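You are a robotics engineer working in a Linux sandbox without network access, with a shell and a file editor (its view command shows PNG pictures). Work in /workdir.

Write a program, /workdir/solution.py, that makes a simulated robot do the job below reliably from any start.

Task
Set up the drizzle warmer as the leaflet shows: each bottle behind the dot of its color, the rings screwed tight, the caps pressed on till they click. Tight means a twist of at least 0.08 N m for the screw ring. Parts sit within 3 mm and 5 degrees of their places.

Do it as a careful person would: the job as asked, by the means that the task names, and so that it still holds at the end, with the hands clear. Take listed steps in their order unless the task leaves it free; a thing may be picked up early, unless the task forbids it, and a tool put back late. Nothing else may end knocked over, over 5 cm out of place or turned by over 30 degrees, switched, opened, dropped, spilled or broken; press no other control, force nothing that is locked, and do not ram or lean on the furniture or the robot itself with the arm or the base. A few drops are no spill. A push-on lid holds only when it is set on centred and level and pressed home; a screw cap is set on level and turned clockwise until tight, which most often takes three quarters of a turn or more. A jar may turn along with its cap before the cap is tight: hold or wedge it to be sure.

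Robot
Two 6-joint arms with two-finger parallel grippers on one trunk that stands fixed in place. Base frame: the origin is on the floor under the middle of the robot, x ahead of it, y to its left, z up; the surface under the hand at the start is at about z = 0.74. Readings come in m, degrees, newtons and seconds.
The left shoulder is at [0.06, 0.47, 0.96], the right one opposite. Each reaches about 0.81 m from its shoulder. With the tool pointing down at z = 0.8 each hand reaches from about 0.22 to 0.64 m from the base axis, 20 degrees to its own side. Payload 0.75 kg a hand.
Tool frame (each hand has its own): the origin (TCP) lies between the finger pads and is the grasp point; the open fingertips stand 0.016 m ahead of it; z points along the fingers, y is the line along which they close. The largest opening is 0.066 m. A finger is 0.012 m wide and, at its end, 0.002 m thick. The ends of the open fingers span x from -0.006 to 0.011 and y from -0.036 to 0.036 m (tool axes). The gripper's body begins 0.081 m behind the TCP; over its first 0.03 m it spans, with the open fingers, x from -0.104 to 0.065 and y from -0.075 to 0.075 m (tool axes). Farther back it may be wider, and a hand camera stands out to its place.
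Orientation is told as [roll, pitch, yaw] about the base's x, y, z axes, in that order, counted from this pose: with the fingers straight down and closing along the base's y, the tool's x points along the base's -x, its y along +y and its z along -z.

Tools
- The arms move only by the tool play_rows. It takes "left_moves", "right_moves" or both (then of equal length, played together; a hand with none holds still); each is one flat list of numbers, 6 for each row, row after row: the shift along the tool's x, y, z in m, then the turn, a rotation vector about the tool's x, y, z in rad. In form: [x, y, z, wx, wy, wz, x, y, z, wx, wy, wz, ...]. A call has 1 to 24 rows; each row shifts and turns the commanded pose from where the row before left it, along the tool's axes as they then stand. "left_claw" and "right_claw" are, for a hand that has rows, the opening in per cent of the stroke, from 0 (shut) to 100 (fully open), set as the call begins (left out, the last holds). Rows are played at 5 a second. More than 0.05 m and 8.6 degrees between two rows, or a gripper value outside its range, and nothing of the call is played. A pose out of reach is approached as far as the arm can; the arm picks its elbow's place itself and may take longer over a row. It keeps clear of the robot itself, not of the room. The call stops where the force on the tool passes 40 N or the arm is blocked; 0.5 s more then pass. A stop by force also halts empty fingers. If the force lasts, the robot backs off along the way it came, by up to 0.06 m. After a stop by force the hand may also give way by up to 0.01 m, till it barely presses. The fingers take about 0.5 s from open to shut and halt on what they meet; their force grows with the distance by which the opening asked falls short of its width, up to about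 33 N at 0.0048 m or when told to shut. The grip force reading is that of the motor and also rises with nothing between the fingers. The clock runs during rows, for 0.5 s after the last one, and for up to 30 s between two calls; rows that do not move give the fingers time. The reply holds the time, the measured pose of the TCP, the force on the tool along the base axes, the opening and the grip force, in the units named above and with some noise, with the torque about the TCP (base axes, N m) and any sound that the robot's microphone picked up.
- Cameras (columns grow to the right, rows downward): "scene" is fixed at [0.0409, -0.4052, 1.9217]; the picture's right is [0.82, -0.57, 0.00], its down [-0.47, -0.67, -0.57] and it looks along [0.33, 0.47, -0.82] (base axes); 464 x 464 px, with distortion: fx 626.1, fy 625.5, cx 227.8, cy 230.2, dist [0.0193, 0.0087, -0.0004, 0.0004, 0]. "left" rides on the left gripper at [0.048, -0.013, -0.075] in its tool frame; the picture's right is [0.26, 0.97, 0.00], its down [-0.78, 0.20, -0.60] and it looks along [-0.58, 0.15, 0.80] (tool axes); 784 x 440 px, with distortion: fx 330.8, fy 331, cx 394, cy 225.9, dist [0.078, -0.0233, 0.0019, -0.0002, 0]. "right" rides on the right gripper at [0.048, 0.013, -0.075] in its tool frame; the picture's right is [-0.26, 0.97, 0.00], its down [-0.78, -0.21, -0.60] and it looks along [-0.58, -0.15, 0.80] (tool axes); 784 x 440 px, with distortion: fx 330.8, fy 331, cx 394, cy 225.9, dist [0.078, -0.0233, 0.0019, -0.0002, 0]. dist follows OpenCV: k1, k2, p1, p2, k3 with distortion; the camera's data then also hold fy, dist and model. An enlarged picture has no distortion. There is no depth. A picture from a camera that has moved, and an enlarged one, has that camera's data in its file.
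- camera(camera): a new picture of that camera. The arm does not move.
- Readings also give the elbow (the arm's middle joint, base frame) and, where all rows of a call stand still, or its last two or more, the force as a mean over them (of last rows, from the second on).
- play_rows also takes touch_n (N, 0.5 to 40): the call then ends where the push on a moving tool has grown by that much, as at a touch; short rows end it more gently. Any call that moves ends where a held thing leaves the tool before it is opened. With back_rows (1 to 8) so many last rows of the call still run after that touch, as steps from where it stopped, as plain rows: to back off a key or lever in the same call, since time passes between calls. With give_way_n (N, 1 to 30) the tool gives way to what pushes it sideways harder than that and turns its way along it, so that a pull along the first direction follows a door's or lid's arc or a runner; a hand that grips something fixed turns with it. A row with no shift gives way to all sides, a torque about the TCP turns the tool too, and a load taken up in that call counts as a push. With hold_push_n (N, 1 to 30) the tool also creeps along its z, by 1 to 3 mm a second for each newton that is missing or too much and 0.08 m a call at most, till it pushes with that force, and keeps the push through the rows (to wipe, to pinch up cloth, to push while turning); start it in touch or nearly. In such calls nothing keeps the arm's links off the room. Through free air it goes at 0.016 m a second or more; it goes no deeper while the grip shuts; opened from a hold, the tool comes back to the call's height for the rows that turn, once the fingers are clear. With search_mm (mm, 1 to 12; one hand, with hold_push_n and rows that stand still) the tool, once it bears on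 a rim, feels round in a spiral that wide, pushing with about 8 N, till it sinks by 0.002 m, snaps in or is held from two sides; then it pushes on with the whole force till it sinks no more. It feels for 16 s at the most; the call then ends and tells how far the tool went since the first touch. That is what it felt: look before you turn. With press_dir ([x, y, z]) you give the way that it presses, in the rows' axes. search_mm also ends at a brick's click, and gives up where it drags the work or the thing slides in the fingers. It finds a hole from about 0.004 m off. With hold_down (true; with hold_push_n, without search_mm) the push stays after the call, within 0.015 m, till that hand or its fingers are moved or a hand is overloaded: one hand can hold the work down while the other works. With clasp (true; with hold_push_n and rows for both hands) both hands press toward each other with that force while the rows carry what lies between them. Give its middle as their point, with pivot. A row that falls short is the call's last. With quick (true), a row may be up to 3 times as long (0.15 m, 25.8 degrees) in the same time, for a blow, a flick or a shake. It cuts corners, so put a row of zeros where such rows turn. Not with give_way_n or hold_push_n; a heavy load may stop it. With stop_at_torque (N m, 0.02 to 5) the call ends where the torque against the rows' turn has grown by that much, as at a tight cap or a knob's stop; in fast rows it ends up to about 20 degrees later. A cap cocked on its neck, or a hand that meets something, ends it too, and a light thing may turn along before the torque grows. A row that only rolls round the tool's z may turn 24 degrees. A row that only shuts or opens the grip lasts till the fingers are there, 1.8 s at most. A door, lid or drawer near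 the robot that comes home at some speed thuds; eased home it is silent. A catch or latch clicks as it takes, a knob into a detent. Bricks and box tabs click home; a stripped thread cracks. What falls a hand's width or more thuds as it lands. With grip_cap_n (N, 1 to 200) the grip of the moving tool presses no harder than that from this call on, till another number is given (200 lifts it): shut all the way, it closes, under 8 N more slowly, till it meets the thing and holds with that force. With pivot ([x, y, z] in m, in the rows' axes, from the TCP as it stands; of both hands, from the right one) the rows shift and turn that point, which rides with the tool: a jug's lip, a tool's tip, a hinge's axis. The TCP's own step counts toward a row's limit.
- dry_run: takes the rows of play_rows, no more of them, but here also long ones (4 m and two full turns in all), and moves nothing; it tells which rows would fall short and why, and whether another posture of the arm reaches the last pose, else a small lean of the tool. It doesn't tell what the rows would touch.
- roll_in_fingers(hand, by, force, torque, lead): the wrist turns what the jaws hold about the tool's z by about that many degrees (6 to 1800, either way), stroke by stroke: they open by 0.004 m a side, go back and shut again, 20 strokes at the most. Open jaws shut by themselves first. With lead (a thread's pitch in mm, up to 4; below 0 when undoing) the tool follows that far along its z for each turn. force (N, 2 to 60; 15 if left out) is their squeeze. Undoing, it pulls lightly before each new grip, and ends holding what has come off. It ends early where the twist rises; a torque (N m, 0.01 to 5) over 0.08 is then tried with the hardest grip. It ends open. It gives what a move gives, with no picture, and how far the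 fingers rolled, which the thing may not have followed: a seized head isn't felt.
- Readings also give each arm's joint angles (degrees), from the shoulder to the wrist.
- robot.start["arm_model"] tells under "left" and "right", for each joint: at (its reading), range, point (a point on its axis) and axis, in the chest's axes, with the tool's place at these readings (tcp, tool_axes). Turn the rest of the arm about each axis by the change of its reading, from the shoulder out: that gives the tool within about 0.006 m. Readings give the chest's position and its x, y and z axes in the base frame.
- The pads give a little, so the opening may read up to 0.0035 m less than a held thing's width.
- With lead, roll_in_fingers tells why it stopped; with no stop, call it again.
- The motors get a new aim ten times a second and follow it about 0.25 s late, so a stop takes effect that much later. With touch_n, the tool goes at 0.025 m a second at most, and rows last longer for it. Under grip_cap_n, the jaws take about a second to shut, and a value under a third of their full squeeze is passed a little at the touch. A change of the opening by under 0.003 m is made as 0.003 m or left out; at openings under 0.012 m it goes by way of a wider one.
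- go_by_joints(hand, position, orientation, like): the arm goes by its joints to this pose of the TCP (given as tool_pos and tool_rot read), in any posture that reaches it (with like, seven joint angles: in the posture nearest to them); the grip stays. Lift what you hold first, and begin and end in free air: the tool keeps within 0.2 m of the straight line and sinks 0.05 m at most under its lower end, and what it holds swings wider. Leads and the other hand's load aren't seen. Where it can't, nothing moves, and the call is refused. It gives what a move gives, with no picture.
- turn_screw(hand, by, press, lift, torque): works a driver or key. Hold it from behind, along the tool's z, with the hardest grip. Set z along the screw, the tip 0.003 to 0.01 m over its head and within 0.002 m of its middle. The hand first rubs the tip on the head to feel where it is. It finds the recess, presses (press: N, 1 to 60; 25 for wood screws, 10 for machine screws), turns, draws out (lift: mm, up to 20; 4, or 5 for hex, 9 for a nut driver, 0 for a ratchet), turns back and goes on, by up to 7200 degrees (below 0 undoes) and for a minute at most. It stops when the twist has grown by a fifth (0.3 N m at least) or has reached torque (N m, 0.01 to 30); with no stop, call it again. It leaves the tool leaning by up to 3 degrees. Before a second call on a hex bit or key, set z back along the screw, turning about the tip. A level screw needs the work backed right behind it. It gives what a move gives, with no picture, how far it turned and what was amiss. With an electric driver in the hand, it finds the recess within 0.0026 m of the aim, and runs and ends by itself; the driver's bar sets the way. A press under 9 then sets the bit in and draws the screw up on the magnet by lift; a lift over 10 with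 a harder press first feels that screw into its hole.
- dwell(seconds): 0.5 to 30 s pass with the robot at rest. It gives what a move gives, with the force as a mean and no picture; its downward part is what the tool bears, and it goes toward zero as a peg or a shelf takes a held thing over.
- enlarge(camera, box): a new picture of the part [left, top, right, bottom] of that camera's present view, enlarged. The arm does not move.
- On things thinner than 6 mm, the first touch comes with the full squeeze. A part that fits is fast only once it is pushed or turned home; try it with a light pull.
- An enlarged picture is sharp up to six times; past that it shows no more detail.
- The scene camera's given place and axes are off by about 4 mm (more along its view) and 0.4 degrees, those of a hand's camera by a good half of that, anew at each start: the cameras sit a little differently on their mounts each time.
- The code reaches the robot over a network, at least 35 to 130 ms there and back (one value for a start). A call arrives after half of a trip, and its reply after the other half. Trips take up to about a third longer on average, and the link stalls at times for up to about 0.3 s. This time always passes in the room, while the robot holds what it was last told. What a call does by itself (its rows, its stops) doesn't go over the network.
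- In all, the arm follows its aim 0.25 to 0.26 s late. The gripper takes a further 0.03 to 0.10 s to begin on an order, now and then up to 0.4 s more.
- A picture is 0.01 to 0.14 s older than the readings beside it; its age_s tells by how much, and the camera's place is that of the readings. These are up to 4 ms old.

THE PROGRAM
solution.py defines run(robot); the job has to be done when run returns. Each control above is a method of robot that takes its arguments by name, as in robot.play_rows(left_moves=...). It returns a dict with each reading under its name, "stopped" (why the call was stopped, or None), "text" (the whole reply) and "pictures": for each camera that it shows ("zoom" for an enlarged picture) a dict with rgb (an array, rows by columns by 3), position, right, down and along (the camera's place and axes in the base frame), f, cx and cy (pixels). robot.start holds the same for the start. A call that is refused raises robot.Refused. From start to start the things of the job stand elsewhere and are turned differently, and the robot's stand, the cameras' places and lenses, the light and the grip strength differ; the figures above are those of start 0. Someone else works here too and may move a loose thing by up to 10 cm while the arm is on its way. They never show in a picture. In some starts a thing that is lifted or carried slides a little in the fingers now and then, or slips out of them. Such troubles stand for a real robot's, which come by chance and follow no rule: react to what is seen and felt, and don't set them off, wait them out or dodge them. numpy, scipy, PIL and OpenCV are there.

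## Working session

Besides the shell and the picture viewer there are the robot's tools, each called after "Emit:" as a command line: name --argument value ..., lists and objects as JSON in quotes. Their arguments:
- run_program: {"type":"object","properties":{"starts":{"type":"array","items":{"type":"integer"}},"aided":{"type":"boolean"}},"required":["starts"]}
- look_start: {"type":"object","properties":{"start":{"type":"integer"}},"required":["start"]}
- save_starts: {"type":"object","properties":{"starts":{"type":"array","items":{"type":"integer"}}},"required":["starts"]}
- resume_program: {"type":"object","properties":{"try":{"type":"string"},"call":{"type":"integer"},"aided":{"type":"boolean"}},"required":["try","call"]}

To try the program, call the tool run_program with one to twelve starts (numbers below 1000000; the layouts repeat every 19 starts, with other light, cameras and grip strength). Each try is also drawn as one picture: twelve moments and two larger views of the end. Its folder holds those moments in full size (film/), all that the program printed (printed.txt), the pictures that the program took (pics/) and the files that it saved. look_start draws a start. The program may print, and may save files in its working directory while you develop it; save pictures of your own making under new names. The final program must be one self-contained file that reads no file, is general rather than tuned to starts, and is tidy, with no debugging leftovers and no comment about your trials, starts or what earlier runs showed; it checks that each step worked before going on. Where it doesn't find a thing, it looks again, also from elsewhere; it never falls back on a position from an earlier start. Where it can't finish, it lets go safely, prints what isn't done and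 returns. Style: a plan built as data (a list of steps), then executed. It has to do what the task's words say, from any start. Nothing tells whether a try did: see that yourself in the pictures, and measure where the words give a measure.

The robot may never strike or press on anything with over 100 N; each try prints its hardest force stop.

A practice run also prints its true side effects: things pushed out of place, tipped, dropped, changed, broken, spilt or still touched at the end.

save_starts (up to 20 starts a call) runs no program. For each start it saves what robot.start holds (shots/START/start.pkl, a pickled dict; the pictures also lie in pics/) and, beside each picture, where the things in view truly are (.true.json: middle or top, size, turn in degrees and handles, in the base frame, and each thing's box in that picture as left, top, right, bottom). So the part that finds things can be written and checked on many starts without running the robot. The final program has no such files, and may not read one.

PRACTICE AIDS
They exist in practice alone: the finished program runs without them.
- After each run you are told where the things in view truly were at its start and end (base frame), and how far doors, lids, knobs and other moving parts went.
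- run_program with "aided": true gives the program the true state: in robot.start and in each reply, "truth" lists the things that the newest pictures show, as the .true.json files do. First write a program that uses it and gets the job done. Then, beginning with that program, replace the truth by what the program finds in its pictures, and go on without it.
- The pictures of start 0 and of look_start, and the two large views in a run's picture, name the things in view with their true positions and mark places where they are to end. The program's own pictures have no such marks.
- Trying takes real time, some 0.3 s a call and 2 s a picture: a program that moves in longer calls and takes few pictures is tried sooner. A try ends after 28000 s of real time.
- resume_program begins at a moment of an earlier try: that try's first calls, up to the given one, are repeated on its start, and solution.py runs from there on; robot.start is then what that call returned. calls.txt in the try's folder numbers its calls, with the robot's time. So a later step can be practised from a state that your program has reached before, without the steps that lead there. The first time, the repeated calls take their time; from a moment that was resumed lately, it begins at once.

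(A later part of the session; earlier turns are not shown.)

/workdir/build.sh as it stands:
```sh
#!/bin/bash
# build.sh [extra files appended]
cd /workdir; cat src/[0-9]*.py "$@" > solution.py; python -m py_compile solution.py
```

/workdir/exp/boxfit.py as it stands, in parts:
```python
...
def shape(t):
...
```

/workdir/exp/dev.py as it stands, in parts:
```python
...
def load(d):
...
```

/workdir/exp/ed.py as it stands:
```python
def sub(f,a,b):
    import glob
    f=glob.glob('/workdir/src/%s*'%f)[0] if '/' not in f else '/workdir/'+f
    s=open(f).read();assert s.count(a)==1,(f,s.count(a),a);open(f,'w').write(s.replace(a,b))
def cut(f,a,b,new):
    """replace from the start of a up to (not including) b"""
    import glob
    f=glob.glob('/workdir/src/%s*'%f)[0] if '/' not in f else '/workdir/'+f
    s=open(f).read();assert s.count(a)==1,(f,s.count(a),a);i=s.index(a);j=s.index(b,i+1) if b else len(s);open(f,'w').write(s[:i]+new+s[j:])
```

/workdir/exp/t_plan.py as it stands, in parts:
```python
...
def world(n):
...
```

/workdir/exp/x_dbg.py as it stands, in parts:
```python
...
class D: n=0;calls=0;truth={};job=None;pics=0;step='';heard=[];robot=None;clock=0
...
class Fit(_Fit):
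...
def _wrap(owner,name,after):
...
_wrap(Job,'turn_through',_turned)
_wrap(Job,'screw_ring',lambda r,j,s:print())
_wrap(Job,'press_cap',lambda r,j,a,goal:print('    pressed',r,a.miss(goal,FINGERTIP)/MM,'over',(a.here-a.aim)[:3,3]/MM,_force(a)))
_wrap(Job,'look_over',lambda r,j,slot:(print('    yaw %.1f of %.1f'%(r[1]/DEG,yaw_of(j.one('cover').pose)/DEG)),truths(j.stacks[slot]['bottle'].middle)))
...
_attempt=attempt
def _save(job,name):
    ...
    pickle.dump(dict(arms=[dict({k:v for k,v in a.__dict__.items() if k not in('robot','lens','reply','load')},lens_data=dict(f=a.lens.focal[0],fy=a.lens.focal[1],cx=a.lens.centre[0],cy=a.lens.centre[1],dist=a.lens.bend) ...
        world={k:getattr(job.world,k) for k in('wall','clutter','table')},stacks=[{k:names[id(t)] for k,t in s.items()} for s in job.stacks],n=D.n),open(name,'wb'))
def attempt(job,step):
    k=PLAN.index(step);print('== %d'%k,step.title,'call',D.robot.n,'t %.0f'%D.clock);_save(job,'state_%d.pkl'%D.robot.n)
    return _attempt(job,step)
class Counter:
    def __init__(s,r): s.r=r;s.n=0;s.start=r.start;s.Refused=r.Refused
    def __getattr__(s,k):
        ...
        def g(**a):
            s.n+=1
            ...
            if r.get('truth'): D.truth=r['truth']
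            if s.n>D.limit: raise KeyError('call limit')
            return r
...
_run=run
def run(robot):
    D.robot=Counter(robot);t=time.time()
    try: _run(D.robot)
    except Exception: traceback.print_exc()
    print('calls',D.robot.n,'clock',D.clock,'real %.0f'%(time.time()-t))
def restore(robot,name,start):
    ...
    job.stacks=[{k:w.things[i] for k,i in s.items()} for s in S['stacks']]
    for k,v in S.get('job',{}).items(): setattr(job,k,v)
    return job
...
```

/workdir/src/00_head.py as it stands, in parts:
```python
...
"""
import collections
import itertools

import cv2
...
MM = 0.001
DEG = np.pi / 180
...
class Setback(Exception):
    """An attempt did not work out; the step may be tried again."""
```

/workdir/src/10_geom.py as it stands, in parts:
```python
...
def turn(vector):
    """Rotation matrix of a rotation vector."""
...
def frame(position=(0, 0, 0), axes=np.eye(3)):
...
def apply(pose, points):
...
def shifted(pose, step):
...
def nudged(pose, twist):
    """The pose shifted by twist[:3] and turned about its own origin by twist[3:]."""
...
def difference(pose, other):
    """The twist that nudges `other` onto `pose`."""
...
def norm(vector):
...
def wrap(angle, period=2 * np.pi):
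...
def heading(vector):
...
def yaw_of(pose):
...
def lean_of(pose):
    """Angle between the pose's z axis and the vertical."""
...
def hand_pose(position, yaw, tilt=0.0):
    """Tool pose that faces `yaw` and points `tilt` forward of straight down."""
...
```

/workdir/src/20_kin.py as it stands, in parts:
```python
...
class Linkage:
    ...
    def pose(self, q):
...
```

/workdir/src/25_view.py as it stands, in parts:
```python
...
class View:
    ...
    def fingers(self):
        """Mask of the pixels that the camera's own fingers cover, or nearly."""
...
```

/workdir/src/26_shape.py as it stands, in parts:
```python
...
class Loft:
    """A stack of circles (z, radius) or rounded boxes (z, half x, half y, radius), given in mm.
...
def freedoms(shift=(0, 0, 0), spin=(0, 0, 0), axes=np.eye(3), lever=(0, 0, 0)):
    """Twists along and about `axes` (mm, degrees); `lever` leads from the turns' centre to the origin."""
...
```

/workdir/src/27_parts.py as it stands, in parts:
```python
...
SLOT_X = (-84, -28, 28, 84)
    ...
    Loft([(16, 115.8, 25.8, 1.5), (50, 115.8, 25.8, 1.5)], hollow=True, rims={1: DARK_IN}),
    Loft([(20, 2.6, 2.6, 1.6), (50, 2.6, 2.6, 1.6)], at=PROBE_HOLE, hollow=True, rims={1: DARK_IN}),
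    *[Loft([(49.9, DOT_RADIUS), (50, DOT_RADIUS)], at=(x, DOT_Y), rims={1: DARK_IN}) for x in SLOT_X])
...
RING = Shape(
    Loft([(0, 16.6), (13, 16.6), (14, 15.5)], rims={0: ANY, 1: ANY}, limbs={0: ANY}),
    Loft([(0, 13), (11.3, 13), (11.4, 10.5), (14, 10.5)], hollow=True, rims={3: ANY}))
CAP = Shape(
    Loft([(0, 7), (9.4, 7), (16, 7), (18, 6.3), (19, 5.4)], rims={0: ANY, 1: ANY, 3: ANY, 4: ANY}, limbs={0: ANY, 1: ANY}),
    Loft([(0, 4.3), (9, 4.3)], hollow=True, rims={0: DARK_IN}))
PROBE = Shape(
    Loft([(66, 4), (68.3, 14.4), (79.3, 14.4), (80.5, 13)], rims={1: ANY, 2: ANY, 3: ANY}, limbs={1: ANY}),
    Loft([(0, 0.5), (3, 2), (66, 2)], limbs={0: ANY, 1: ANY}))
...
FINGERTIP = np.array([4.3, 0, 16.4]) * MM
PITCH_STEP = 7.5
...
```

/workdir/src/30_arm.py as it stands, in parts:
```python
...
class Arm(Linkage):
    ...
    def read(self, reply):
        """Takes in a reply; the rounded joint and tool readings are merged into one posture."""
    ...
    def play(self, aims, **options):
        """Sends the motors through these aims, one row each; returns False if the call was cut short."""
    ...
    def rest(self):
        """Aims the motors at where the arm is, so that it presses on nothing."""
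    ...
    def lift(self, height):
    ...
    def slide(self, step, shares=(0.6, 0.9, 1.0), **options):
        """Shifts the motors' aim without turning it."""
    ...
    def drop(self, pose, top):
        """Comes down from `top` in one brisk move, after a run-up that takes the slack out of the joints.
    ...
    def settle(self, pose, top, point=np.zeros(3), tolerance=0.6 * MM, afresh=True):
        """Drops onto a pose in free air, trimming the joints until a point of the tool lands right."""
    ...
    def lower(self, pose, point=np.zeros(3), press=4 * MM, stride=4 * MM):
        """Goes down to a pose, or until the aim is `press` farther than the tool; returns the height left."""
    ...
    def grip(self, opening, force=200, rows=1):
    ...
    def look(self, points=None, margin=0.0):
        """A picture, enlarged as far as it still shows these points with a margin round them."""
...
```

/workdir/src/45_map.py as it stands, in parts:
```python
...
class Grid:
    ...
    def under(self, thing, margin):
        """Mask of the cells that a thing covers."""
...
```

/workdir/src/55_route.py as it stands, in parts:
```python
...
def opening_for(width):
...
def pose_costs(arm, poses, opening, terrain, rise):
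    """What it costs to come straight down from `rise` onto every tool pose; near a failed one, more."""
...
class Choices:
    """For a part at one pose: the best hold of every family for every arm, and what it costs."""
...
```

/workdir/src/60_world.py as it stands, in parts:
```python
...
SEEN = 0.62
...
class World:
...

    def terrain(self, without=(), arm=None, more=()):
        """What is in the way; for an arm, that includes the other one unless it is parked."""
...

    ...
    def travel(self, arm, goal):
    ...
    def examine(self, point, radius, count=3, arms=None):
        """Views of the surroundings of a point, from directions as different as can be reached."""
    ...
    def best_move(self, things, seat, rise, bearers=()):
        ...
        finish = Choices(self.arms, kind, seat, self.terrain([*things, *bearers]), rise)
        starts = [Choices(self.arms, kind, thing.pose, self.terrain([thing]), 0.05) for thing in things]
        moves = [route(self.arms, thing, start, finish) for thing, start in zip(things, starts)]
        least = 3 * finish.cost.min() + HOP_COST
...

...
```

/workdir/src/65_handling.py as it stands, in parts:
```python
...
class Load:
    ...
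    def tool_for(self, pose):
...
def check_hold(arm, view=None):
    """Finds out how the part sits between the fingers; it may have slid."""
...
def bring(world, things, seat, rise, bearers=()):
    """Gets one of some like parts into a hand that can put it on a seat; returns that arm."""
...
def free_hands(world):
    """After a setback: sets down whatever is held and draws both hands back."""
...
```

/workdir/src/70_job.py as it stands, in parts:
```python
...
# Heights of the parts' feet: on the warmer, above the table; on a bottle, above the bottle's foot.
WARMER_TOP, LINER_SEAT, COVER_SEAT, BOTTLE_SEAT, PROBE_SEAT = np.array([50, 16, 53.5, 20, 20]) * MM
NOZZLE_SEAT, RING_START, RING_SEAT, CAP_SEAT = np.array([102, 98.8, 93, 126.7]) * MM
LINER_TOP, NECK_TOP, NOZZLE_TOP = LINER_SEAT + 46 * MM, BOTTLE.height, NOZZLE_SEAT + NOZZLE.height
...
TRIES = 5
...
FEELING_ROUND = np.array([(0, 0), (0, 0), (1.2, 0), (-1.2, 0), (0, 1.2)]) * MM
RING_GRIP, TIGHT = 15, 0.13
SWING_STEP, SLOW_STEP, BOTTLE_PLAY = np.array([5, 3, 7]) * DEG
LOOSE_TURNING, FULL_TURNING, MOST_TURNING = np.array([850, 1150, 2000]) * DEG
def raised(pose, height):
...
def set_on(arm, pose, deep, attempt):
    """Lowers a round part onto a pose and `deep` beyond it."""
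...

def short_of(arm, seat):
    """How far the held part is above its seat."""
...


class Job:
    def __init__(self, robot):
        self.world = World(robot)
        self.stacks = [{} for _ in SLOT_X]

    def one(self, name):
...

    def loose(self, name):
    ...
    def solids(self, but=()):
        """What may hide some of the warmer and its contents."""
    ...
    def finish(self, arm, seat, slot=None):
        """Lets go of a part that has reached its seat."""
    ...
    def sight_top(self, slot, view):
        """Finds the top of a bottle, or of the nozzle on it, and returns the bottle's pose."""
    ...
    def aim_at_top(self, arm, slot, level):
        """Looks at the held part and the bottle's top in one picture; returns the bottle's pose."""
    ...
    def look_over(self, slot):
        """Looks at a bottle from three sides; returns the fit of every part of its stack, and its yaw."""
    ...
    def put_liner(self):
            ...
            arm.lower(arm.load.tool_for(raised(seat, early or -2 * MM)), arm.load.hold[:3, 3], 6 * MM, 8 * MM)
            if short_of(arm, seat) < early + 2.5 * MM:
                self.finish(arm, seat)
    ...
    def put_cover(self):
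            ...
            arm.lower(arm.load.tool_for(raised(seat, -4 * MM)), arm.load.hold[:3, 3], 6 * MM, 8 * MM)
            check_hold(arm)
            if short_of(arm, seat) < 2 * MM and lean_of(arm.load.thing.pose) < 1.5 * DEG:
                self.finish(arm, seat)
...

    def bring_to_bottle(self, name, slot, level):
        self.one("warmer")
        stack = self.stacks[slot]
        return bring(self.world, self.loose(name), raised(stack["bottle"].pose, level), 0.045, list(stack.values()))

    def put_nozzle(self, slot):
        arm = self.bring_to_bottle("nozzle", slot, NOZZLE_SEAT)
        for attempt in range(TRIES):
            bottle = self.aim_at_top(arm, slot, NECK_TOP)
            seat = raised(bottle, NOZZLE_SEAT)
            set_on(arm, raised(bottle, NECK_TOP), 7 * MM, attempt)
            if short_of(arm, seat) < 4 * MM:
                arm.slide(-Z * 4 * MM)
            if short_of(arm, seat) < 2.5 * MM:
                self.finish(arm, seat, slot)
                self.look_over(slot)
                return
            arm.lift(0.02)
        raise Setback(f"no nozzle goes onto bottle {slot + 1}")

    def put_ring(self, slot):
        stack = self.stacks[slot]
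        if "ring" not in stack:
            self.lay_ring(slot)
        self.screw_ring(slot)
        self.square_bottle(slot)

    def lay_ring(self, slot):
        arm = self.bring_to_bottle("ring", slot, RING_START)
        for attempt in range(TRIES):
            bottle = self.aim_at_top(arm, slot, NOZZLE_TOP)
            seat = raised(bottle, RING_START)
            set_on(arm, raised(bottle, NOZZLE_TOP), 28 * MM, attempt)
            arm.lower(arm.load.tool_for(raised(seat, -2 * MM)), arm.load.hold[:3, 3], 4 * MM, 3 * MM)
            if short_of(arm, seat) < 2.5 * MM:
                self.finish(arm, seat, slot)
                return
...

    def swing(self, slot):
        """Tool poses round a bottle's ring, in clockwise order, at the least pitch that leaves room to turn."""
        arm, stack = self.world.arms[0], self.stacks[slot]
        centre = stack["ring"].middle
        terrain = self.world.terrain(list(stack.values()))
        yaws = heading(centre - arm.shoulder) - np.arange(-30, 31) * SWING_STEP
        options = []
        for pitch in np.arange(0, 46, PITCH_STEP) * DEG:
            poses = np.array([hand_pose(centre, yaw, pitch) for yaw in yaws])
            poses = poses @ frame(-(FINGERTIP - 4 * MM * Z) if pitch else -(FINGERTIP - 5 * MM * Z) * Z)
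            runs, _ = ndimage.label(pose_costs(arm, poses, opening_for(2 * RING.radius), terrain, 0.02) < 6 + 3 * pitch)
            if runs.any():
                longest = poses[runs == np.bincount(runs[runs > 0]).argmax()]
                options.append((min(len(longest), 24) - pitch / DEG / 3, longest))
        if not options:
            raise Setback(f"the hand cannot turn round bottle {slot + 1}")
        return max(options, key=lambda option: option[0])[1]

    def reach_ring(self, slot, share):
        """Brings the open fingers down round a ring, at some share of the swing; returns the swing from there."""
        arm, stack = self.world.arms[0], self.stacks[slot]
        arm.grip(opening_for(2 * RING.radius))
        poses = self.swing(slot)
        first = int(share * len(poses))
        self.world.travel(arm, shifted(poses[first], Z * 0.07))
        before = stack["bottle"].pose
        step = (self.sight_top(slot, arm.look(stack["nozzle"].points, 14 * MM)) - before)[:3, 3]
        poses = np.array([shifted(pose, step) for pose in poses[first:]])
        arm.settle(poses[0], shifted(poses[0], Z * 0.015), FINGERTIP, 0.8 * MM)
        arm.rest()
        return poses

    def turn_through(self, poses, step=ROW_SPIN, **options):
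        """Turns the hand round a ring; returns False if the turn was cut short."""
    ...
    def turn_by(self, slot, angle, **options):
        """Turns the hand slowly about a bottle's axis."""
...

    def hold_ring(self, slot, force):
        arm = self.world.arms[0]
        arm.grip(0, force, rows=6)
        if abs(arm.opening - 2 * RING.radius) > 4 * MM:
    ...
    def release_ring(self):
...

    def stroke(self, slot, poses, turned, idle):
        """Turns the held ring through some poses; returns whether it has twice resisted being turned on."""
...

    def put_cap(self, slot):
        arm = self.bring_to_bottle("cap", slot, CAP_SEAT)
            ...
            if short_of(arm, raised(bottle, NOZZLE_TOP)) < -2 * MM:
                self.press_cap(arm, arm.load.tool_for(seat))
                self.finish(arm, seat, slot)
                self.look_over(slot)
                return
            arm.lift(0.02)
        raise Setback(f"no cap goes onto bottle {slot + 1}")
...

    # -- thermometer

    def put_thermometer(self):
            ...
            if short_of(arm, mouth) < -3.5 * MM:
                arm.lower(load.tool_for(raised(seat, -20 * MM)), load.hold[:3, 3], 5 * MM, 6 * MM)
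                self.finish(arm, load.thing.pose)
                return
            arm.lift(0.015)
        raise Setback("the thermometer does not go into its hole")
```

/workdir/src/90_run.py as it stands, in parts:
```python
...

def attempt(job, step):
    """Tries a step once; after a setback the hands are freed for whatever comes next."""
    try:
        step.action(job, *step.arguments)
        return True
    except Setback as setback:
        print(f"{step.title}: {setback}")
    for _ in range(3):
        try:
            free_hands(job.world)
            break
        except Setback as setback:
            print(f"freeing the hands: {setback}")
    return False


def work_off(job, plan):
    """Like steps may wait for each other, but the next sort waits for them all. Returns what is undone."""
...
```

```bash
cd /workdir && python - <<'E'
exec(open('exp/ed.py').read())
sub('00','import collections\n','import collections\nimport contextlib\n')
sub('27','Loft([(20, 2.6, 2.6, 1.6), (50','Loft([(16, 2.6, 2.6, 1.6), (50')
sub('70','np.array([50, 16, 53.5, 20, 20])','np.array([50, 16, 53.5, 20, 16])')
sub('70','RING_GRIP, TIGHT = 15, 0.13','RING_GRIP, TIGHT = 17, 0.11')
sub('70','''class Job:
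    def __init__(self, robot):
        self.world = World(robot)
        self.stacks = [{} for _ in SLOT_X]
''','''def seated(arm, seat, slack=2.5 * MM):
    """Whether the held part has come down to its seat without giving way between the fingers."""
    if short_of(arm, seat) < slack:
        with contextlib.suppress(Setback):
            check_hold(arm)
    thing = arm.load.thing
    return short_of(arm, seat) < slack and lean_of(thing.pose) < min(3 * MM / thing.kind.shape.radius, 6 * DEG)


def check_seat(thing, fit):
    """Counts a part as loose again unless the fit shows it upright on its seat."""
    thing.lost = fit.support < SEEN * thing.kind.sure
    if thing.lost or abs(fit.pose[2, 3] - thing.pose[2, 3]) > 2.5 * MM or lean_of(fit.pose) > 5 * DEG:
        thing.pose, thing.placed = fit.pose, False
        raise Setback(f"the {thing.kind.name} does not sit as it should")


class Job:
    def __init__(self, robot):
        self.world = World(robot)
        self.stacks = [{} for _ in SLOT_X]
        self.turned = [0.0 for _ in SLOT_X]
''')
sub('70','            if short_of(arm, seat) < early + 2.5 * MM:','            if seated(arm, seat, early + 2.5 * MM):')
sub('70','''            check_hold(arm)
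            if short_of(arm, seat) < 2 * MM and lean_of(arm.load.thing.pose) < 1.5 * DEG:''','''            if seated(arm, seat, 2 * MM):''')
cut('70','    def bring_to_bottle(','    def lay_ring(','''    def bring_to_bottle(self, name, slot, level):
        """Takes up a loose part for a bottle; one that sits badly on that bottle comes first."""
        self.one("warmer")
        stack = self.stacks[slot]
        parts = [stack.pop(name)] if name in stack else self.loose(name)
        return bring(self.world, parts, raised(stack["bottle"].pose, level), 0.045, list(stack.values()))

    def put_nozzle(self, slot):
        arm = self.bring_to_bottle("nozzle", slot, NOZZLE_SEAT)
        for attempt in range(TRIES):
            bottle = self.aim_at_top(arm, slot, NECK_TOP)
            seat = raised(bottle, NOZZLE_SEAT)
            set_on(arm, raised(bottle, NECK_TOP), 7 * MM, attempt)
            if short_of(arm, seat) < 4 * MM:
                arm.slide(-Z * 4 * MM)
            if seated(arm, seat):
                check_seat(self.finish(arm, seat, slot), self.look_over(slot)[0]["nozzle"])
                return
            arm.lift(0.02)
        raise Setback(f"no nozzle goes onto bottle {slot + 1}")

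    def put_ring(self, slot):
        stack, back = self.stacks[slot], BOTTLE_PLAY
        if "ring" not in stack:
            self.lay_ring(slot)
        for _ in range(3):
            self.screw_ring(slot, back)
            fits, yaw = self.look_over(slot)
            if fits["ring"].pose[2, 3] > stack["ring"].pose[2, 3] + 2.2 * MM:
                raise Setback(f"the ring of bottle {slot + 1} has stuck on its way down")
            if abs(yaw) < 3.5 * DEG:
                return
            back = np.clip(back - 0.8 * yaw, 0.4 * BOTTLE_PLAY, 1.6 * BOTTLE_PLAY)
        print(f"Bottle {slot + 1} may not stand quite square in its hole.")

''')
cut('70','    def swing(self, slot):','    def turn_through(','''    def swing(self, slot):
        """Tool poses round a bottle's ring, in clockwise order, at the least pitch that leaves room to turn."""
        arm, stack = self.world.arms[0], self.stacks[slot]
        centre = apply(stack["bottle"].pose, Z * (RING_START + RING.height / 2))
        terrain = self.world.terrain(list(stack.values()))
        yaws = heading(centre - arm.shoulder) - np.arange(-30, 31) * SWING_STEP
        options = []
        for pitch in np.arange(0, 46, PITCH_STEP) * DEG:
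            poses = np.array([hand_pose(centre, yaw, pitch) for yaw in yaws])
            poses = poses @ frame(-(FINGERTIP - 4 * MM * Z) if pitch else -(FINGERTIP - 5 * MM * Z) * Z)
            runs, _ = ndimage.label(pose_costs(arm, poses, opening_for(2 * RING.radius), terrain, 0.02) < 6 + 3 * pitch)
            if runs.any():
                longest = poses[runs == np.bincount(runs[runs > 0]).argmax()]
                options.append((min(len(longest), 24) - pitch / DEG / 3, longest))
        if not options:
            raise Setback(f"the hand cannot turn round bottle {slot + 1}")
        return max(options, key=lambda option: option[0])[1]

    def reach_ring(self, slot):
        """Brings the open fingers down round a ring; returns the swing that begins there."""
        arm, stack = self.world.arms[0], self.stacks[slot]
        arm.grip(opening_for(2 * RING.radius))
        self.one("warmer")
        poses = self.swing(slot)
        self.world.travel(arm, shifted(poses[0], Z * 0.07))
        before = stack["bottle"].pose
        step = (self.sight_top(slot, arm.look(stack["nozzle"].points, 14 * MM)) - before)[:3, 3]
        first = shifted(poses[0], step - Z * sunk(self.turned[slot]))
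        arm.settle(first, shifted(first, Z * 0.02), FINGERTIP, 0.8 * MM)
        arm.rest()
        return [shifted(pose, step) for pose in poses]

''')
cut('70','    def stroke(self, slot','    def put_cap(','''    def stroke(self, slot, poses, idle, wary):
        """Turns the held ring through some poses; returns False as soon as it resists."""
        arm = self.world.arms[0]
        for first in range(0, len(poses), 14):
            slow = wary or self.turned[slot] + first * SWING_STEP > LOOSE_TURNING
            if (not self.turn_through(poses[first:first + 14], SLOW_STEP if slow else 15 * DEG, stop_at_torque=TIGHT)
                    or arm.twist > idle + TIGHT):
                arm.rest()
                return False
        return True

    def screw_ring(self, slot, back):
        """Turns a ring until it resists two strokes running; the bottle, dragged along, is then turned back."""
        arm, stack = self.world.arms[0], self.stacks[slot]
        poses = self.reach_ring(slot)
        self.turn_by(slot, -SWING_STEP)
        idle, resisted, most = arm.twist, False, self.turned[slot] + MOST_TURNING
        while self.turned[slot] < most:
            depths = sunk(self.turned[slot] + np.arange(len(poses)) * SWING_STEP)
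            path = [shifted(pose, -Z * depth) for pose, depth in zip(poses, depths)]
            miss = arm.miss(path[1], FINGERTIP)
            if norm(miss) > 0.8 * MM:
                arm.slide(0.7 * miss)
            self.hold_ring(slot)
            arm.slide(-Z * (depths[-1] - depths[0]), [1])
            free = self.stroke(slot, path[2:], idle, resisted)
            reached = int(np.argmin([abs(wrap(yaw_of(pose) - yaw_of(arm.here))) for pose in poses]))
            self.release_ring()
            if resisted and not free and reached * SWING_STEP < 35 * DEG:
                self.hold_ring(slot)
                self.turn_by(slot, back)
                self.release_ring()
                arm.lift(0.065)
                stack["ring"].pose = raised(stack["bottle"].pose, RING_SEAT)
                return
            self.turn_through([shifted(pose, -Z * depths[reached]) for pose in poses[max(reached, 2):0:-1]])
            self.turned[slot] += max((reached - 1) * SWING_STEP, 30 * DEG)
            resisted = not free
        raise Setback(f"the ring of bottle {slot + 1} does not come tight")

''')
sub('70','''    def hold_ring(self, slot, force):
        arm = self.world.arms[0]
        arm.grip(0, force, rows=6)''','''    def hold_ring(self, slot):
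        arm = self.world.arms[0]
        arm.grip(0, RING_GRIP * np.clip(self.turned[slot] / FULL_TURNING, 1, 2), rows=6)''')
sub('70','''def short_of(arm, seat):''','''def sunk(turned):
    """How far a ring has gone down its thread after being turned that far."""
    return np.minimum(turned / FULL_TURNING, 1) * (RING_START - RING_SEAT)


def short_of(arm, seat):''')
sub('70','''                self.press_cap(arm, arm.load.tool_for(seat))
                self.finish(arm, seat, slot)
                self.look_over(slot)
                return
''','''                clicked = self.press_cap(arm, arm.load.tool_for(seat))
                cap = self.finish(arm, seat, slot)
                fit = self.look_over(slot)[0]["cap"]
                if not clicked:
                    cap.placed = False
                    check_seat(cap, fit)
                    raise Setback(f"the cap of bottle {slot + 1} has not clicked")
                return
''')
sub('70','''                arm.lower(load.tool_for(raised(seat, -20 * MM)), load.hold[:3, 3], 5 * MM, 6 * MM)
                self.finish(arm, load.thing.pose)
                return
            arm.lift(0.015)
''','''                arm.lower(load.tool_for(raised(seat, -3 * MM)), load.hold[:3, 3], 6 * MM, 6 * MM)
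                if seated(arm, seat):
                    probe = self.finish(arm, seat)
                    views = world.examine(probe.middle + Z * 0.02, 0.04)
                    check_seat(probe, Fit(PROBE, seat, views, freedoms((1, 1, 3), (2, 2, 0)), self.solids([probe])))
                    return
            arm.lift(mouth[2, 3] + 0.015 - load.thing.pose[2, 3])
''')
sub('60','''        starts = [Choices(self.arms, kind, thing.pose, self.terrain([thing]), 0.05) for thing in things]
''','''        starts = [Choices(self.arms, kind, thing.pose, self.terrain([thing, *self.under(thing)]), 0.05) for thing in things]
''')
sub('60','''    def terrain(self, without''','''    def under(self, thing):
        """The parts of the bottle on which a thing sits, if it does."""
        return [other for other in self.things if other.placed and other.kind.shape.radius < 0.1
                and norm((other.middle - thing.middle)[:2]) < 15 * MM]

    def terrain(self, without''')
cut('90','def attempt(','def work_off','''def attempt(job, step):
    """Tries a step once; after any mishap the hands are freed for whatever comes next."""
    try:
        step.action(job, *step.arguments)
        return True
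    except Exception as mishap:
        print(f"{step.title}: {mishap}")
    for _ in range(3):
        try:
            free_hands(job.world)
            break
        except Exception as mishap:
            print(f"freeing the hands: {mishap}")
    return False


''')
# diagnostics
sub('exp/x_dbg.py',"raise KeyError('call limit')","raise Limit('call limit')")
sub('exp/x_dbg.py',"class Counter:","class Limit(BaseException): pass\nclass Counter:")
sub('exp/x_dbg.py',"    try: _run(D.robot)\n    except Exception:","    try: _run(D.robot)\n    except BaseException:")
sub('exp/x_dbg.py',"        except Exception: traceback.print_exc()\n        print('calls',D.robot.n,'clock',D.clock,'real %.0f'%(time.time()-t))","        except BaseException: traceback.print_exc()\n        print('calls',D.robot.n,'clock',D.clock,'real %.0f'%(time.time()-t))")
sub('exp/x_dbg.py',"    return _attempt(job,step)","""    def action(*a):
        try: step.action(*a)
        except Setback: raise
        except Exception: traceback.print_exc();raise
    return _attempt(job,step._replace(action=action))""")
sub('exp/x_dbg.py',"lambda r,j,s:print())","lambda r,j,s,b:print(' turned %.0f'%(j.turned[s]/DEG)))")
sub('exp/x_dbg.py',"n=D.n),open(name","job=dict(turned=job.turned),n=D.n),open(name")
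sub('exp/x_dbg.py',"    for k,v in S.get('job'","    job.turned=[0.]*4\n    for k,v in S.get('job'")
E
sed -n '/def put_cap/,/def press_cap/p' src/70_job.py; ./build.sh exp/x_dbg.py
```

```text
    def put_cap(self, slot):
        arm = self.bring_to_bottle("cap", slot, CAP_SEAT)
        for attempt in range(TRIES):
            bottle = self.aim_at_top(arm, slot, NOZZLE_TOP)
            seat = raised(bottle, CAP_SEAT)
            set_on(arm, raised(bottle, NOZZLE_TOP), 5 * MM, attempt)
            if short_of(arm, raised(bottle, NOZZLE_TOP)) < -2 * MM:
                clicked = self.press_cap(arm, arm.load.tool_for(seat))
                cap = self.finish(arm, seat, slot)
                fit = self.look_over(slot)[0]["cap"]
                if not clicked:
                    cap.placed = False
                    check_seat(cap, fit)
                    raise Setback(f"the cap of bottle {slot + 1} has not clicked")
                return
            arm.lift(0.02)
        raise Setback(f"no cap goes onto bottle {slot + 1}")

    def press_cap(self, arm, goal):
```

```bash
cd /workdir && python - <<'E'
exec(open('exp/ed.py').read())
cut('70','    def put_cap(self, slot):','    # -- thermometer','''    def put_cap(self, slot):
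        """The click tells that a cap is on. Without one it is pushed from above, and its height is measured."""
        stack = self.stacks[slot]
        if "cap" not in stack and self.lay_cap(slot):
            return
        cap = stack["cap"]
        for pushed in (False, True):
            fit = self.look_over(slot)[0]["cap"]
            if fit.support < SEEN * cap.kind.sure:
                del stack["cap"]
                check_seat(cap, fit)
            if pushed and fit.pose[2, 3] < cap.pose[2, 3] + 1.2 * MM or self.push_cap(slot, fit.pose):
                return
        raise Setback(f"the cap of bottle {slot + 1} does not click")

    def lay_cap(self, slot):
        """Sets a cap on a nozzle and presses it down; returns whether it has clicked."""
        arm = self.bring_to_bottle("cap", slot, CAP_SEAT)
        for attempt in range(TRIES):
            bottle = self.aim_at_top(arm, slot, NOZZLE_TOP)
            seat = raised(bottle, CAP_SEAT)
            set_on(arm, raised(bottle, NOZZLE_TOP), 5 * MM, attempt)
            if short_of(arm, raised(bottle, NOZZLE_TOP)) < -2 * MM:
                clicked = press_home(arm, arm.load.tool_for(seat))
                self.finish(arm, seat, slot)
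                return clicked
            arm.lift(0.02)
        raise Setback(f"no cap goes onto bottle {slot + 1}")

    def push_cap(self, slot, pose):
        """Pushes on a cap with the shut fingers; returns whether it has clicked."""
        arm, poses = self.world.arms[0], self.swing(slot)
        goal = poses[len(poses) // 2]
        goal = shifted(goal, apply(pose, Z * CAP.height) - apply(goal, FINGERTIP))
        top = shifted(goal, Z * 15 * MM)
        self.world.travel(arm, shifted(goal, Z * 30 * MM))
        arm.grip(0, rows=3)
        arm.settle(shifted(goal, Z * 5 * MM), top, FINGERTIP, MM)
        arm.drop(goal, top)
        clicked = press_home(arm, goal)
        arm.rest()
        arm.lift(30 * MM)
        return clicked

''')
sub('70','''def sunk(turned):''','''def press_home(arm, goal):
    """Presses straight down, harder and harder; returns whether a click was heard."""
    for _ in range(13):
        miss = difference(goal, arm.here)
        free = arm.play([nudged(arm.aim, np.r_[0.7 * miss[:2], -3 * MM, 0.5 * miss[3:]])])
        clicked = any("heard" in line and ("snap" in line or "click" in line) for line in arm.reply["text"].splitlines())
        if clicked or not free:
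            break
    return clicked


def sunk(turned):''')
sub('exp/x_dbg.py',"_wrap(Job,'press_cap',lambda r,j,a,goal:","_wrap(Job,'lay_cap',lambda r,j,s:j.look_over(s))\n_wrap(globals(),'press_home',lambda r,a,goal:")
E
grep -h "heard" runs/037_start10/printed.txt | head -5; ./build.sh exp/x_dbg.py
python - <<'E'
import pickle,glob
for n in range(19):
    import json
    T=json.load(open(glob.glob(f'/workdir/shots/{n}/pics/*scene*.true.json')[0]))
    T=T if isinstance(T,list) else T.get('things',T)
    w=[t for t in T if 'drizzle' in t['name']][0]
    print(n,{k:w[k] for k in w if k in('centre','middle','yaw','turn')},[ (t['name'][:6],t.get('tilt')) for t in T if t.get('tilt',0)>20 and 'therm' not in t['name']])
E
```

```text
    ! 1047 left  heard: snap
    ! 1127 left  heard: snap
    ! 1211 left  heard: snap
    ! 1315 left  heard: snap
0 {'centre': [0.533, 0.28, 0.765], 'yaw': -90.0} []
1 {'centre': [0.51, 0.149, 0.765], 'yaw': -88.0} []
2 {'centre': [0.611, 0.173, 0.765], 'yaw': -103.0} []
3 {'centre': [0.504, 0.161, 0.765], 'yaw': -87.0} []
4 {'centre': [0.513, 0.25, 0.765], 'yaw': -78.0} [('tip ca', 90)]
5 {'centre': [0.487, 0.26, 0.765], 'yaw': -92.0} []
6 {'centre': [0.521, 0.226, 0.765], 'yaw': -93.0} []
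7 {'centre': [0.54, 0.228, 0.765], 'yaw': -93.0} [('tip ca', 90), ('tip ca', 90)]
8 {'centre': [0.508, 0.318, 0.765], 'yaw': -95.0} []
9 {'centre': [0.484, 0.18, 0.765], 'yaw': -90.0} []
10 {'centre': [0.506, 0.204, 0.765], 'yaw': -97.0} []
11 {'centre': [0.563, 0.254, 0.765], 'yaw': -83.0} []
12 {'centre': [0.506, 0.176, 0.765], 'yaw': -85.0} [('tip ca', 90)]
13 {'centre': [0.569, 0.2, 0.765], 'yaw': -92.0} []
14 {'centre': [0.471, 0.181, 0.765], 'yaw': -92.0} [('tip ca', 90)]
15 {'centre': [0.62, 0.199, 0.765], 'yaw': -80.0} []
16 {'centre': [0.483, 0.28, 0.765], 'yaw': -90.0} [('tip ca', 90)]
17 {'centre': [0.483, 0.211, 0.765], 'yaw': -90.0} [('tip ca', 90), ('tip ca', 90)]
18 {'centre': [0.525, 0.219, 0.765], 'yaw': -94.0} []
```

Emit:
run_program --starts '[7,12]' --aided true

```text
start 7: the program ran to its end; ended at 2269 s after 1901 calls; force stops 0; side effects: ww cap1 is still touched; picture: runs/040_start7/film.png
truly, at the start (base frame, m): drizzle warmer middle [0.54, 0.228, 0.765], turned -93.0 degrees; warmer liner middle [0.42, 0.244, 0.763], turned -88.0 degrees; warmer cover middle [0.345, 0.2, 0.746], turned -91.0 degrees; pink candy bottle middle [0.431, 0.395, 0.795], turned -81.0 degrees; piping nozzle middle [0.377, -0.007, 0.756], turned -100.0 degrees; white candy bottle middle [0.336, 0.379, 0.795], turned -60.0 degrees; piping nozzle middle [0.371, 0.044, 0.756], turned 75.0 degrees; chocolate bottle middle [0.414, 0.488, 0.795], turned 103.0 degrees; piping nozzle middle [0.634, -0.168, 0.756], turned 123.0 degrees; blue candy bottle middle [0.327, 0.443, 0.795], turned -73.0 degrees; piping nozzle middle [0.524, -0.03, 0.756], turned 15.0 degrees; screw ring middle [0.332, -0.093, 0.747], turned -75.0 degrees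; tip cap middle [0.35, -0.186, 0.747], turned -54.0 degrees; tip cap middle [0.515, -0.089, 0.747], turned -96.0 degrees; screw ring middle [0.443, -0.101, 0.747], turned -67.0 degrees; tip cap middle [0.587, -0.097, 0.749], turned -81.0 degrees
truly, at the end (base frame, m): drizzle warmer middle [0.54, 0.229, 0.765], turned -93.0 degrees; warmer liner middle [0.554, 0.228, 0.779], turned -93.0 degrees; warmer cover middle [0.555, 0.228, 0.8], turned -93.0 degrees; pink candy bottle middle [0.559, 0.312, 0.815], turned -93.0 degrees; piping nozzle middle [0.555, 0.256, 0.878], turned -61.0 degrees; white candy bottle middle [0.555, 0.256, 0.815], turned -93.0 degrees; piping nozzle middle [0.559, 0.312, 0.878], turned 113.0 degrees; chocolate bottle middle [0.553, 0.2, 0.815], turned 87.0 degrees; piping nozzle middle [0.55, 0.144, 0.878], turned -179.0 degrees; blue candy bottle middle [0.551, 0.144, 0.815], turned -90.0 degrees; piping nozzle middle [0.553, 0.2, 0.878], turned 30.0 degrees; candy thermometer middle [0.521, 0.508, 0.749], turned -53.0 degrees; screw ring middle [0.555, 0.256, 0.86], turned -43.0 degrees; tip cap middle [0.555, 0.256, 0.896], turned -77.0 degrees; screw ring middle [0.559, 0.312, 0.86], turned -107.0 degrees; tip cap middle [0.551, 0.142, 0.916], turned -113.0 degrees
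 -1.1]
    f192 check_hold cap sup 0.77 sh 0.67 d [-0.4  0.5 -0.2] [ 2.2  3.2  0.1]
    f193 sight_top spout sup 0.75 sh 0.76 d [-0.2  0.2  0.1] [ 0.0  0.0  0.0]
    settle left [-0.4 -0.6 -0.1]
    drop miss [-1.0  0.3 -5.1]
    set_on [ 1.0 -0.3  0.1] F [ 0.8 -0.8  7.4]
    f194 check_hold cap sup 0.74 sh 0.67 d [-0.0  0.0  0.1] [ 0.2  0.3  0.0]
    f195 sight_top spout sup 0.81 sh 0.75 d [ 0.0 -0.3  0.1] [ 0.0  0.0  0.0]
    drop miss [-1.5  1.1 -5.1]
    set_on [ 1.5 -1.1  0.1] F [ 4.7 -2.5  9.6]
    f196 check_hold cap sup 0.71 sh 0.67 d [-0.1  0.1  0.1] [ 0.2  0.4  0.0]
    f197 sight_top spout sup 0.80 sh 0.76 d [-0.7  0.1  0.1] [ 0.0  0.0  0.0]
Traceback (most recent call last):
  File "solution.py", line 2635, in run
    try: _run(D.robot)
         ~~~~^^^^^^^^^
  File "solution.py", line 2546, in run
    undone = work_off(job, PLAN)
  File "solution.py", line 2537, in work_off
    if step in undone and attempt(job, step):
                          ~~~~~~~^^^^^^^^^^^
  File "solution.py", line 2618, in attempt
    return _attempt(job,step._replace(action=action))
  File "solution.py", line 2518, in attempt
    step.action(job, *step.arguments)
    ~~~~~~~~~~~^^^^^^^^^^^^^^^^^^^^^^
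  File "solution.py", line 2615, in action
    try: step.action(*a)
         ~~~~~~~~~~~^^^^
  File "solution.py", line 2423, in put_cap
    if "cap" not in stack and self.lay_cap(slot):
                              ~~~~~~~~~~~~^^^^^^
  File "solution.py", line 2578, in g
    r=f(*a,**k);after(r,*a,**k);return r
  File "solution.py", line 2441, in lay_cap
    set_on(arm, raised(bottle, NOZZLE_TOP), 5 * MM, attempt)
    ~~~~~~^^^^^^^^^^^^^^^^^^^^^^^^^^^^^^^^^^^^^^^^^^^^^^^^^^
  File "solution.py", line 2578, in g
    r=f(*a,**k);after(r,*a,**k);return r
  File "solution.py", line 2059, in set_on
    arm.drop(shifted(goal, -Z * deep), top)
    ~~~~~~~~^^^^^^^^^^^^^^^^^^^^^^^^^^^^^^^
  File "solution.py", line 2578, in g
    r=f(*a,**k);after(r,*a,**k);return r
  File "solution.py", line 906, in drop
    self.jump(q + lead)
    ~~~~~~~~~^^^^^^^^^^
  File "solution.py", line 830, in jump
    reply = self.robot.go_by_joints(hand=self.side, position=aim[:3, 3].tolist(), orientation=angles.tolist(),
  File "solution.py", line 2629, in g
    if s.n>D.limit: raise Limit('call limit')
                    ^^^^^^^^^^^^^^^^^^^^^^^^^
<run_path>.Limit: call limit
calls 1901 clock 2268.1 real 2506

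start 12: the program ran to its end; ended at 473 s after 442 calls; force stops 0; side effects: none; picture: runs/040_start12/film.png
truly, at the start (base frame, m): drizzle warmer middle [0.506, 0.176, 0.765], turned -85.0 degrees; warmer liner middle [0.384, 0.228, 0.763], turned -88.0 degrees; warmer cover middle [0.274, 0.233, 0.746], turned -101.0 degrees; pink candy bottle middle [0.405, 0.393, 0.795], turned -97.0 degrees; piping nozzle middle [0.273, -0.017, 0.756], turned 143.0 degrees; white candy bottle middle [0.331, 0.41, 0.795], turned -64.0 degrees; piping nozzle middle [0.331, -0.187, 0.756], turned 177.0 degrees; chocolate bottle middle [0.45, 0.503, 0.795], turned -112.0 degrees; piping nozzle middle [0.386, -0.177, 0.756], turned -88.0 degrees; blue candy bottle middle [0.389, 0.484, 0.795], turned 82.0 degrees; piping nozzle middle [0.512, -0.032, 0.756], turned 88.0 degrees; candy thermometer middle [0.564, 0.515, 0.749], turned 83.0 degrees; screw ring middle [0.269, -0.106, 0.747], turned -97.0 degrees; tip cap middle [0.315, -0.125, 0.749], turned -59.0 degrees; screw ring middle [0.395, 0.017, 0.747], turned -61.0 degrees; tip cap middle [0.357, -0.092, 0.747], turned 63.0 degrees
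truly, at the end (base frame, m): drizzle warmer middle [0.495, 0.204, 0.765], turned -88.0 degrees; warmer liner middle [0.508, 0.206, 0.798], turned -88.0 degrees; warmer cover middle [0.274, 0.233, 0.746], turned -101.0 degrees; pink candy bottle middle [0.405, 0.393, 0.795], turned -97.0 degrees; piping nozzle middle [0.273, -0.017, 0.756], turned 143.0 degrees; white candy bottle middle [0.331, 0.41, 0.795], turned -64.0 degrees; piping nozzle middle [0.331, -0.187, 0.756], turned 177.0 degrees; chocolate bottle middle [0.45, 0.503, 0.795], turned -112.0 degrees; piping nozzle middle [0.386, -0.177, 0.756], turned -88.0 degrees; blue candy bottle middle [0.389, 0.484, 0.795], turned 82.0 degrees; piping nozzle middle [0.512, -0.032, 0.756], turned 88.0 degrees; candy thermometer middle [0.564, 0.515, 0.749], turned 83.0 degrees; screw ring middle [0.269, -0.106, 0.747], turned -97.0 degrees; tip cap middle [0.315, -0.125, 0.749], turned -59.0 degrees; screw ring middle [0.395, 0.017, 0.747], turned -61.0 degrees; tip cap middle [0.357, -0.092, 0.747], turned 63.0 degrees
v78 lin46 sta90 bot75 bot74 bot69 bot59 rin87 rin79 rin79 rin77 cap80 cap80 cap79 cap79 the79 noz78 noz73 noz71 noz68 wall 0.656
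== 1 liner into the well call 52 t 48
  take liner left [ 381.2  229.7  762.7] lean 0 pitch 0  cost 0.3 -> seat call 52
    f1 take liner sup 0.60 sh 0.65 d [-0.2  0.2  0.1] [ 0.0  0.0 -0.0]
    took 49.6 off [-0.3  0.0 -0.4]
    f2 check_hold liner sup 0.43 sh 0.63 d [ 0.2 -0.7 -0.2] [-0.3 -0.0  0.1]
    f3 sight_warmer warmer sup 0.41 sh 0.59 d [-0.4  0.1  0.1] [ 0.0  0.0 -0.0]
    ! 79 left stopped in row 5 (left hand): the held thing left the tool; the commanded pose is now the 
liner into the well: the liner slipped out of the fingers
== 1 liner into the well call 82 t 106
    find liner [(0.18, 0)]
  inspect liner [ 513.3  181.4  809.8] False [ 513.3  181.4  809.8] lean 7
    find liner [(0.13, 0), (0.03, 0)]
liner into the well: a liner is nowhere to be seen
== 1 liner into the well call 153 t 177
    find liner [(0.17, 0)]
  inspect liner [ 513.3  181.4  809.8] False [ 513.3  181.4  809.8] lean 7
    find liner [(0.11, 0), (0.03, 0), (0.02, 0)]
liner into the well: a liner is nowhere to be seen
== 1 liner into the well call 223 t 248
    find liner [(0.18, 0)]
  inspect liner [ 513.3  181.4  809.8] False [ 513.3  181.4  809.8] lean 7
    find liner [(0.2, 0), (0.05, 0), (0.03, 0)]
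    find liner [(0.13, 0)]
  inspect liner [ 648.4  188.6  762.6] False [ 513.3  181.4  809.8] lean 7
liner into the well: a liner is nowhere to be seen
== 1 liner into the well call 302 t 329
    find liner [(0.03, 0)]
  inspect liner [ 513.3  181.4  809.8] False [ 513.3  181.4  809.8] lean 7
    find liner [(0.12, 0), (0.09, 0)]
liner into the well: a liner is nowhere to be seen
== 1 liner into the well call 372 t 401
    find liner [(0.03, 0)]
  inspect liner [ 513.3  181.4  809.8] False [ 513.3  181.4  809.8] lean 7
    find liner [(0.11, 0), (0.01, 0)]
liner into the well: a liner is nowhere to be seen
Not done: liner into the well; cover onto the liner; hemmed-in parts to the front; bottle behind dot 1; bottle behind dot 2; bottle behind dot 3; bottle behind dot 4; nozzle onto bottle 1; nozzle onto bottle 2; nozzle onto bottle 3; nozzle onto bottle 4; ring screwed tight on bottle 1; ring screwed tight on bottle 2; ring screwed tight on bottle 3; ring screwed tight on bottle 4; cap pressed onto bottle 1; cap pressed onto bottle 2; cap pressed onto bottle 3; cap pressed onto bottle 4; thermometer into its hole
calls 442 clock 472.5 real 430
```

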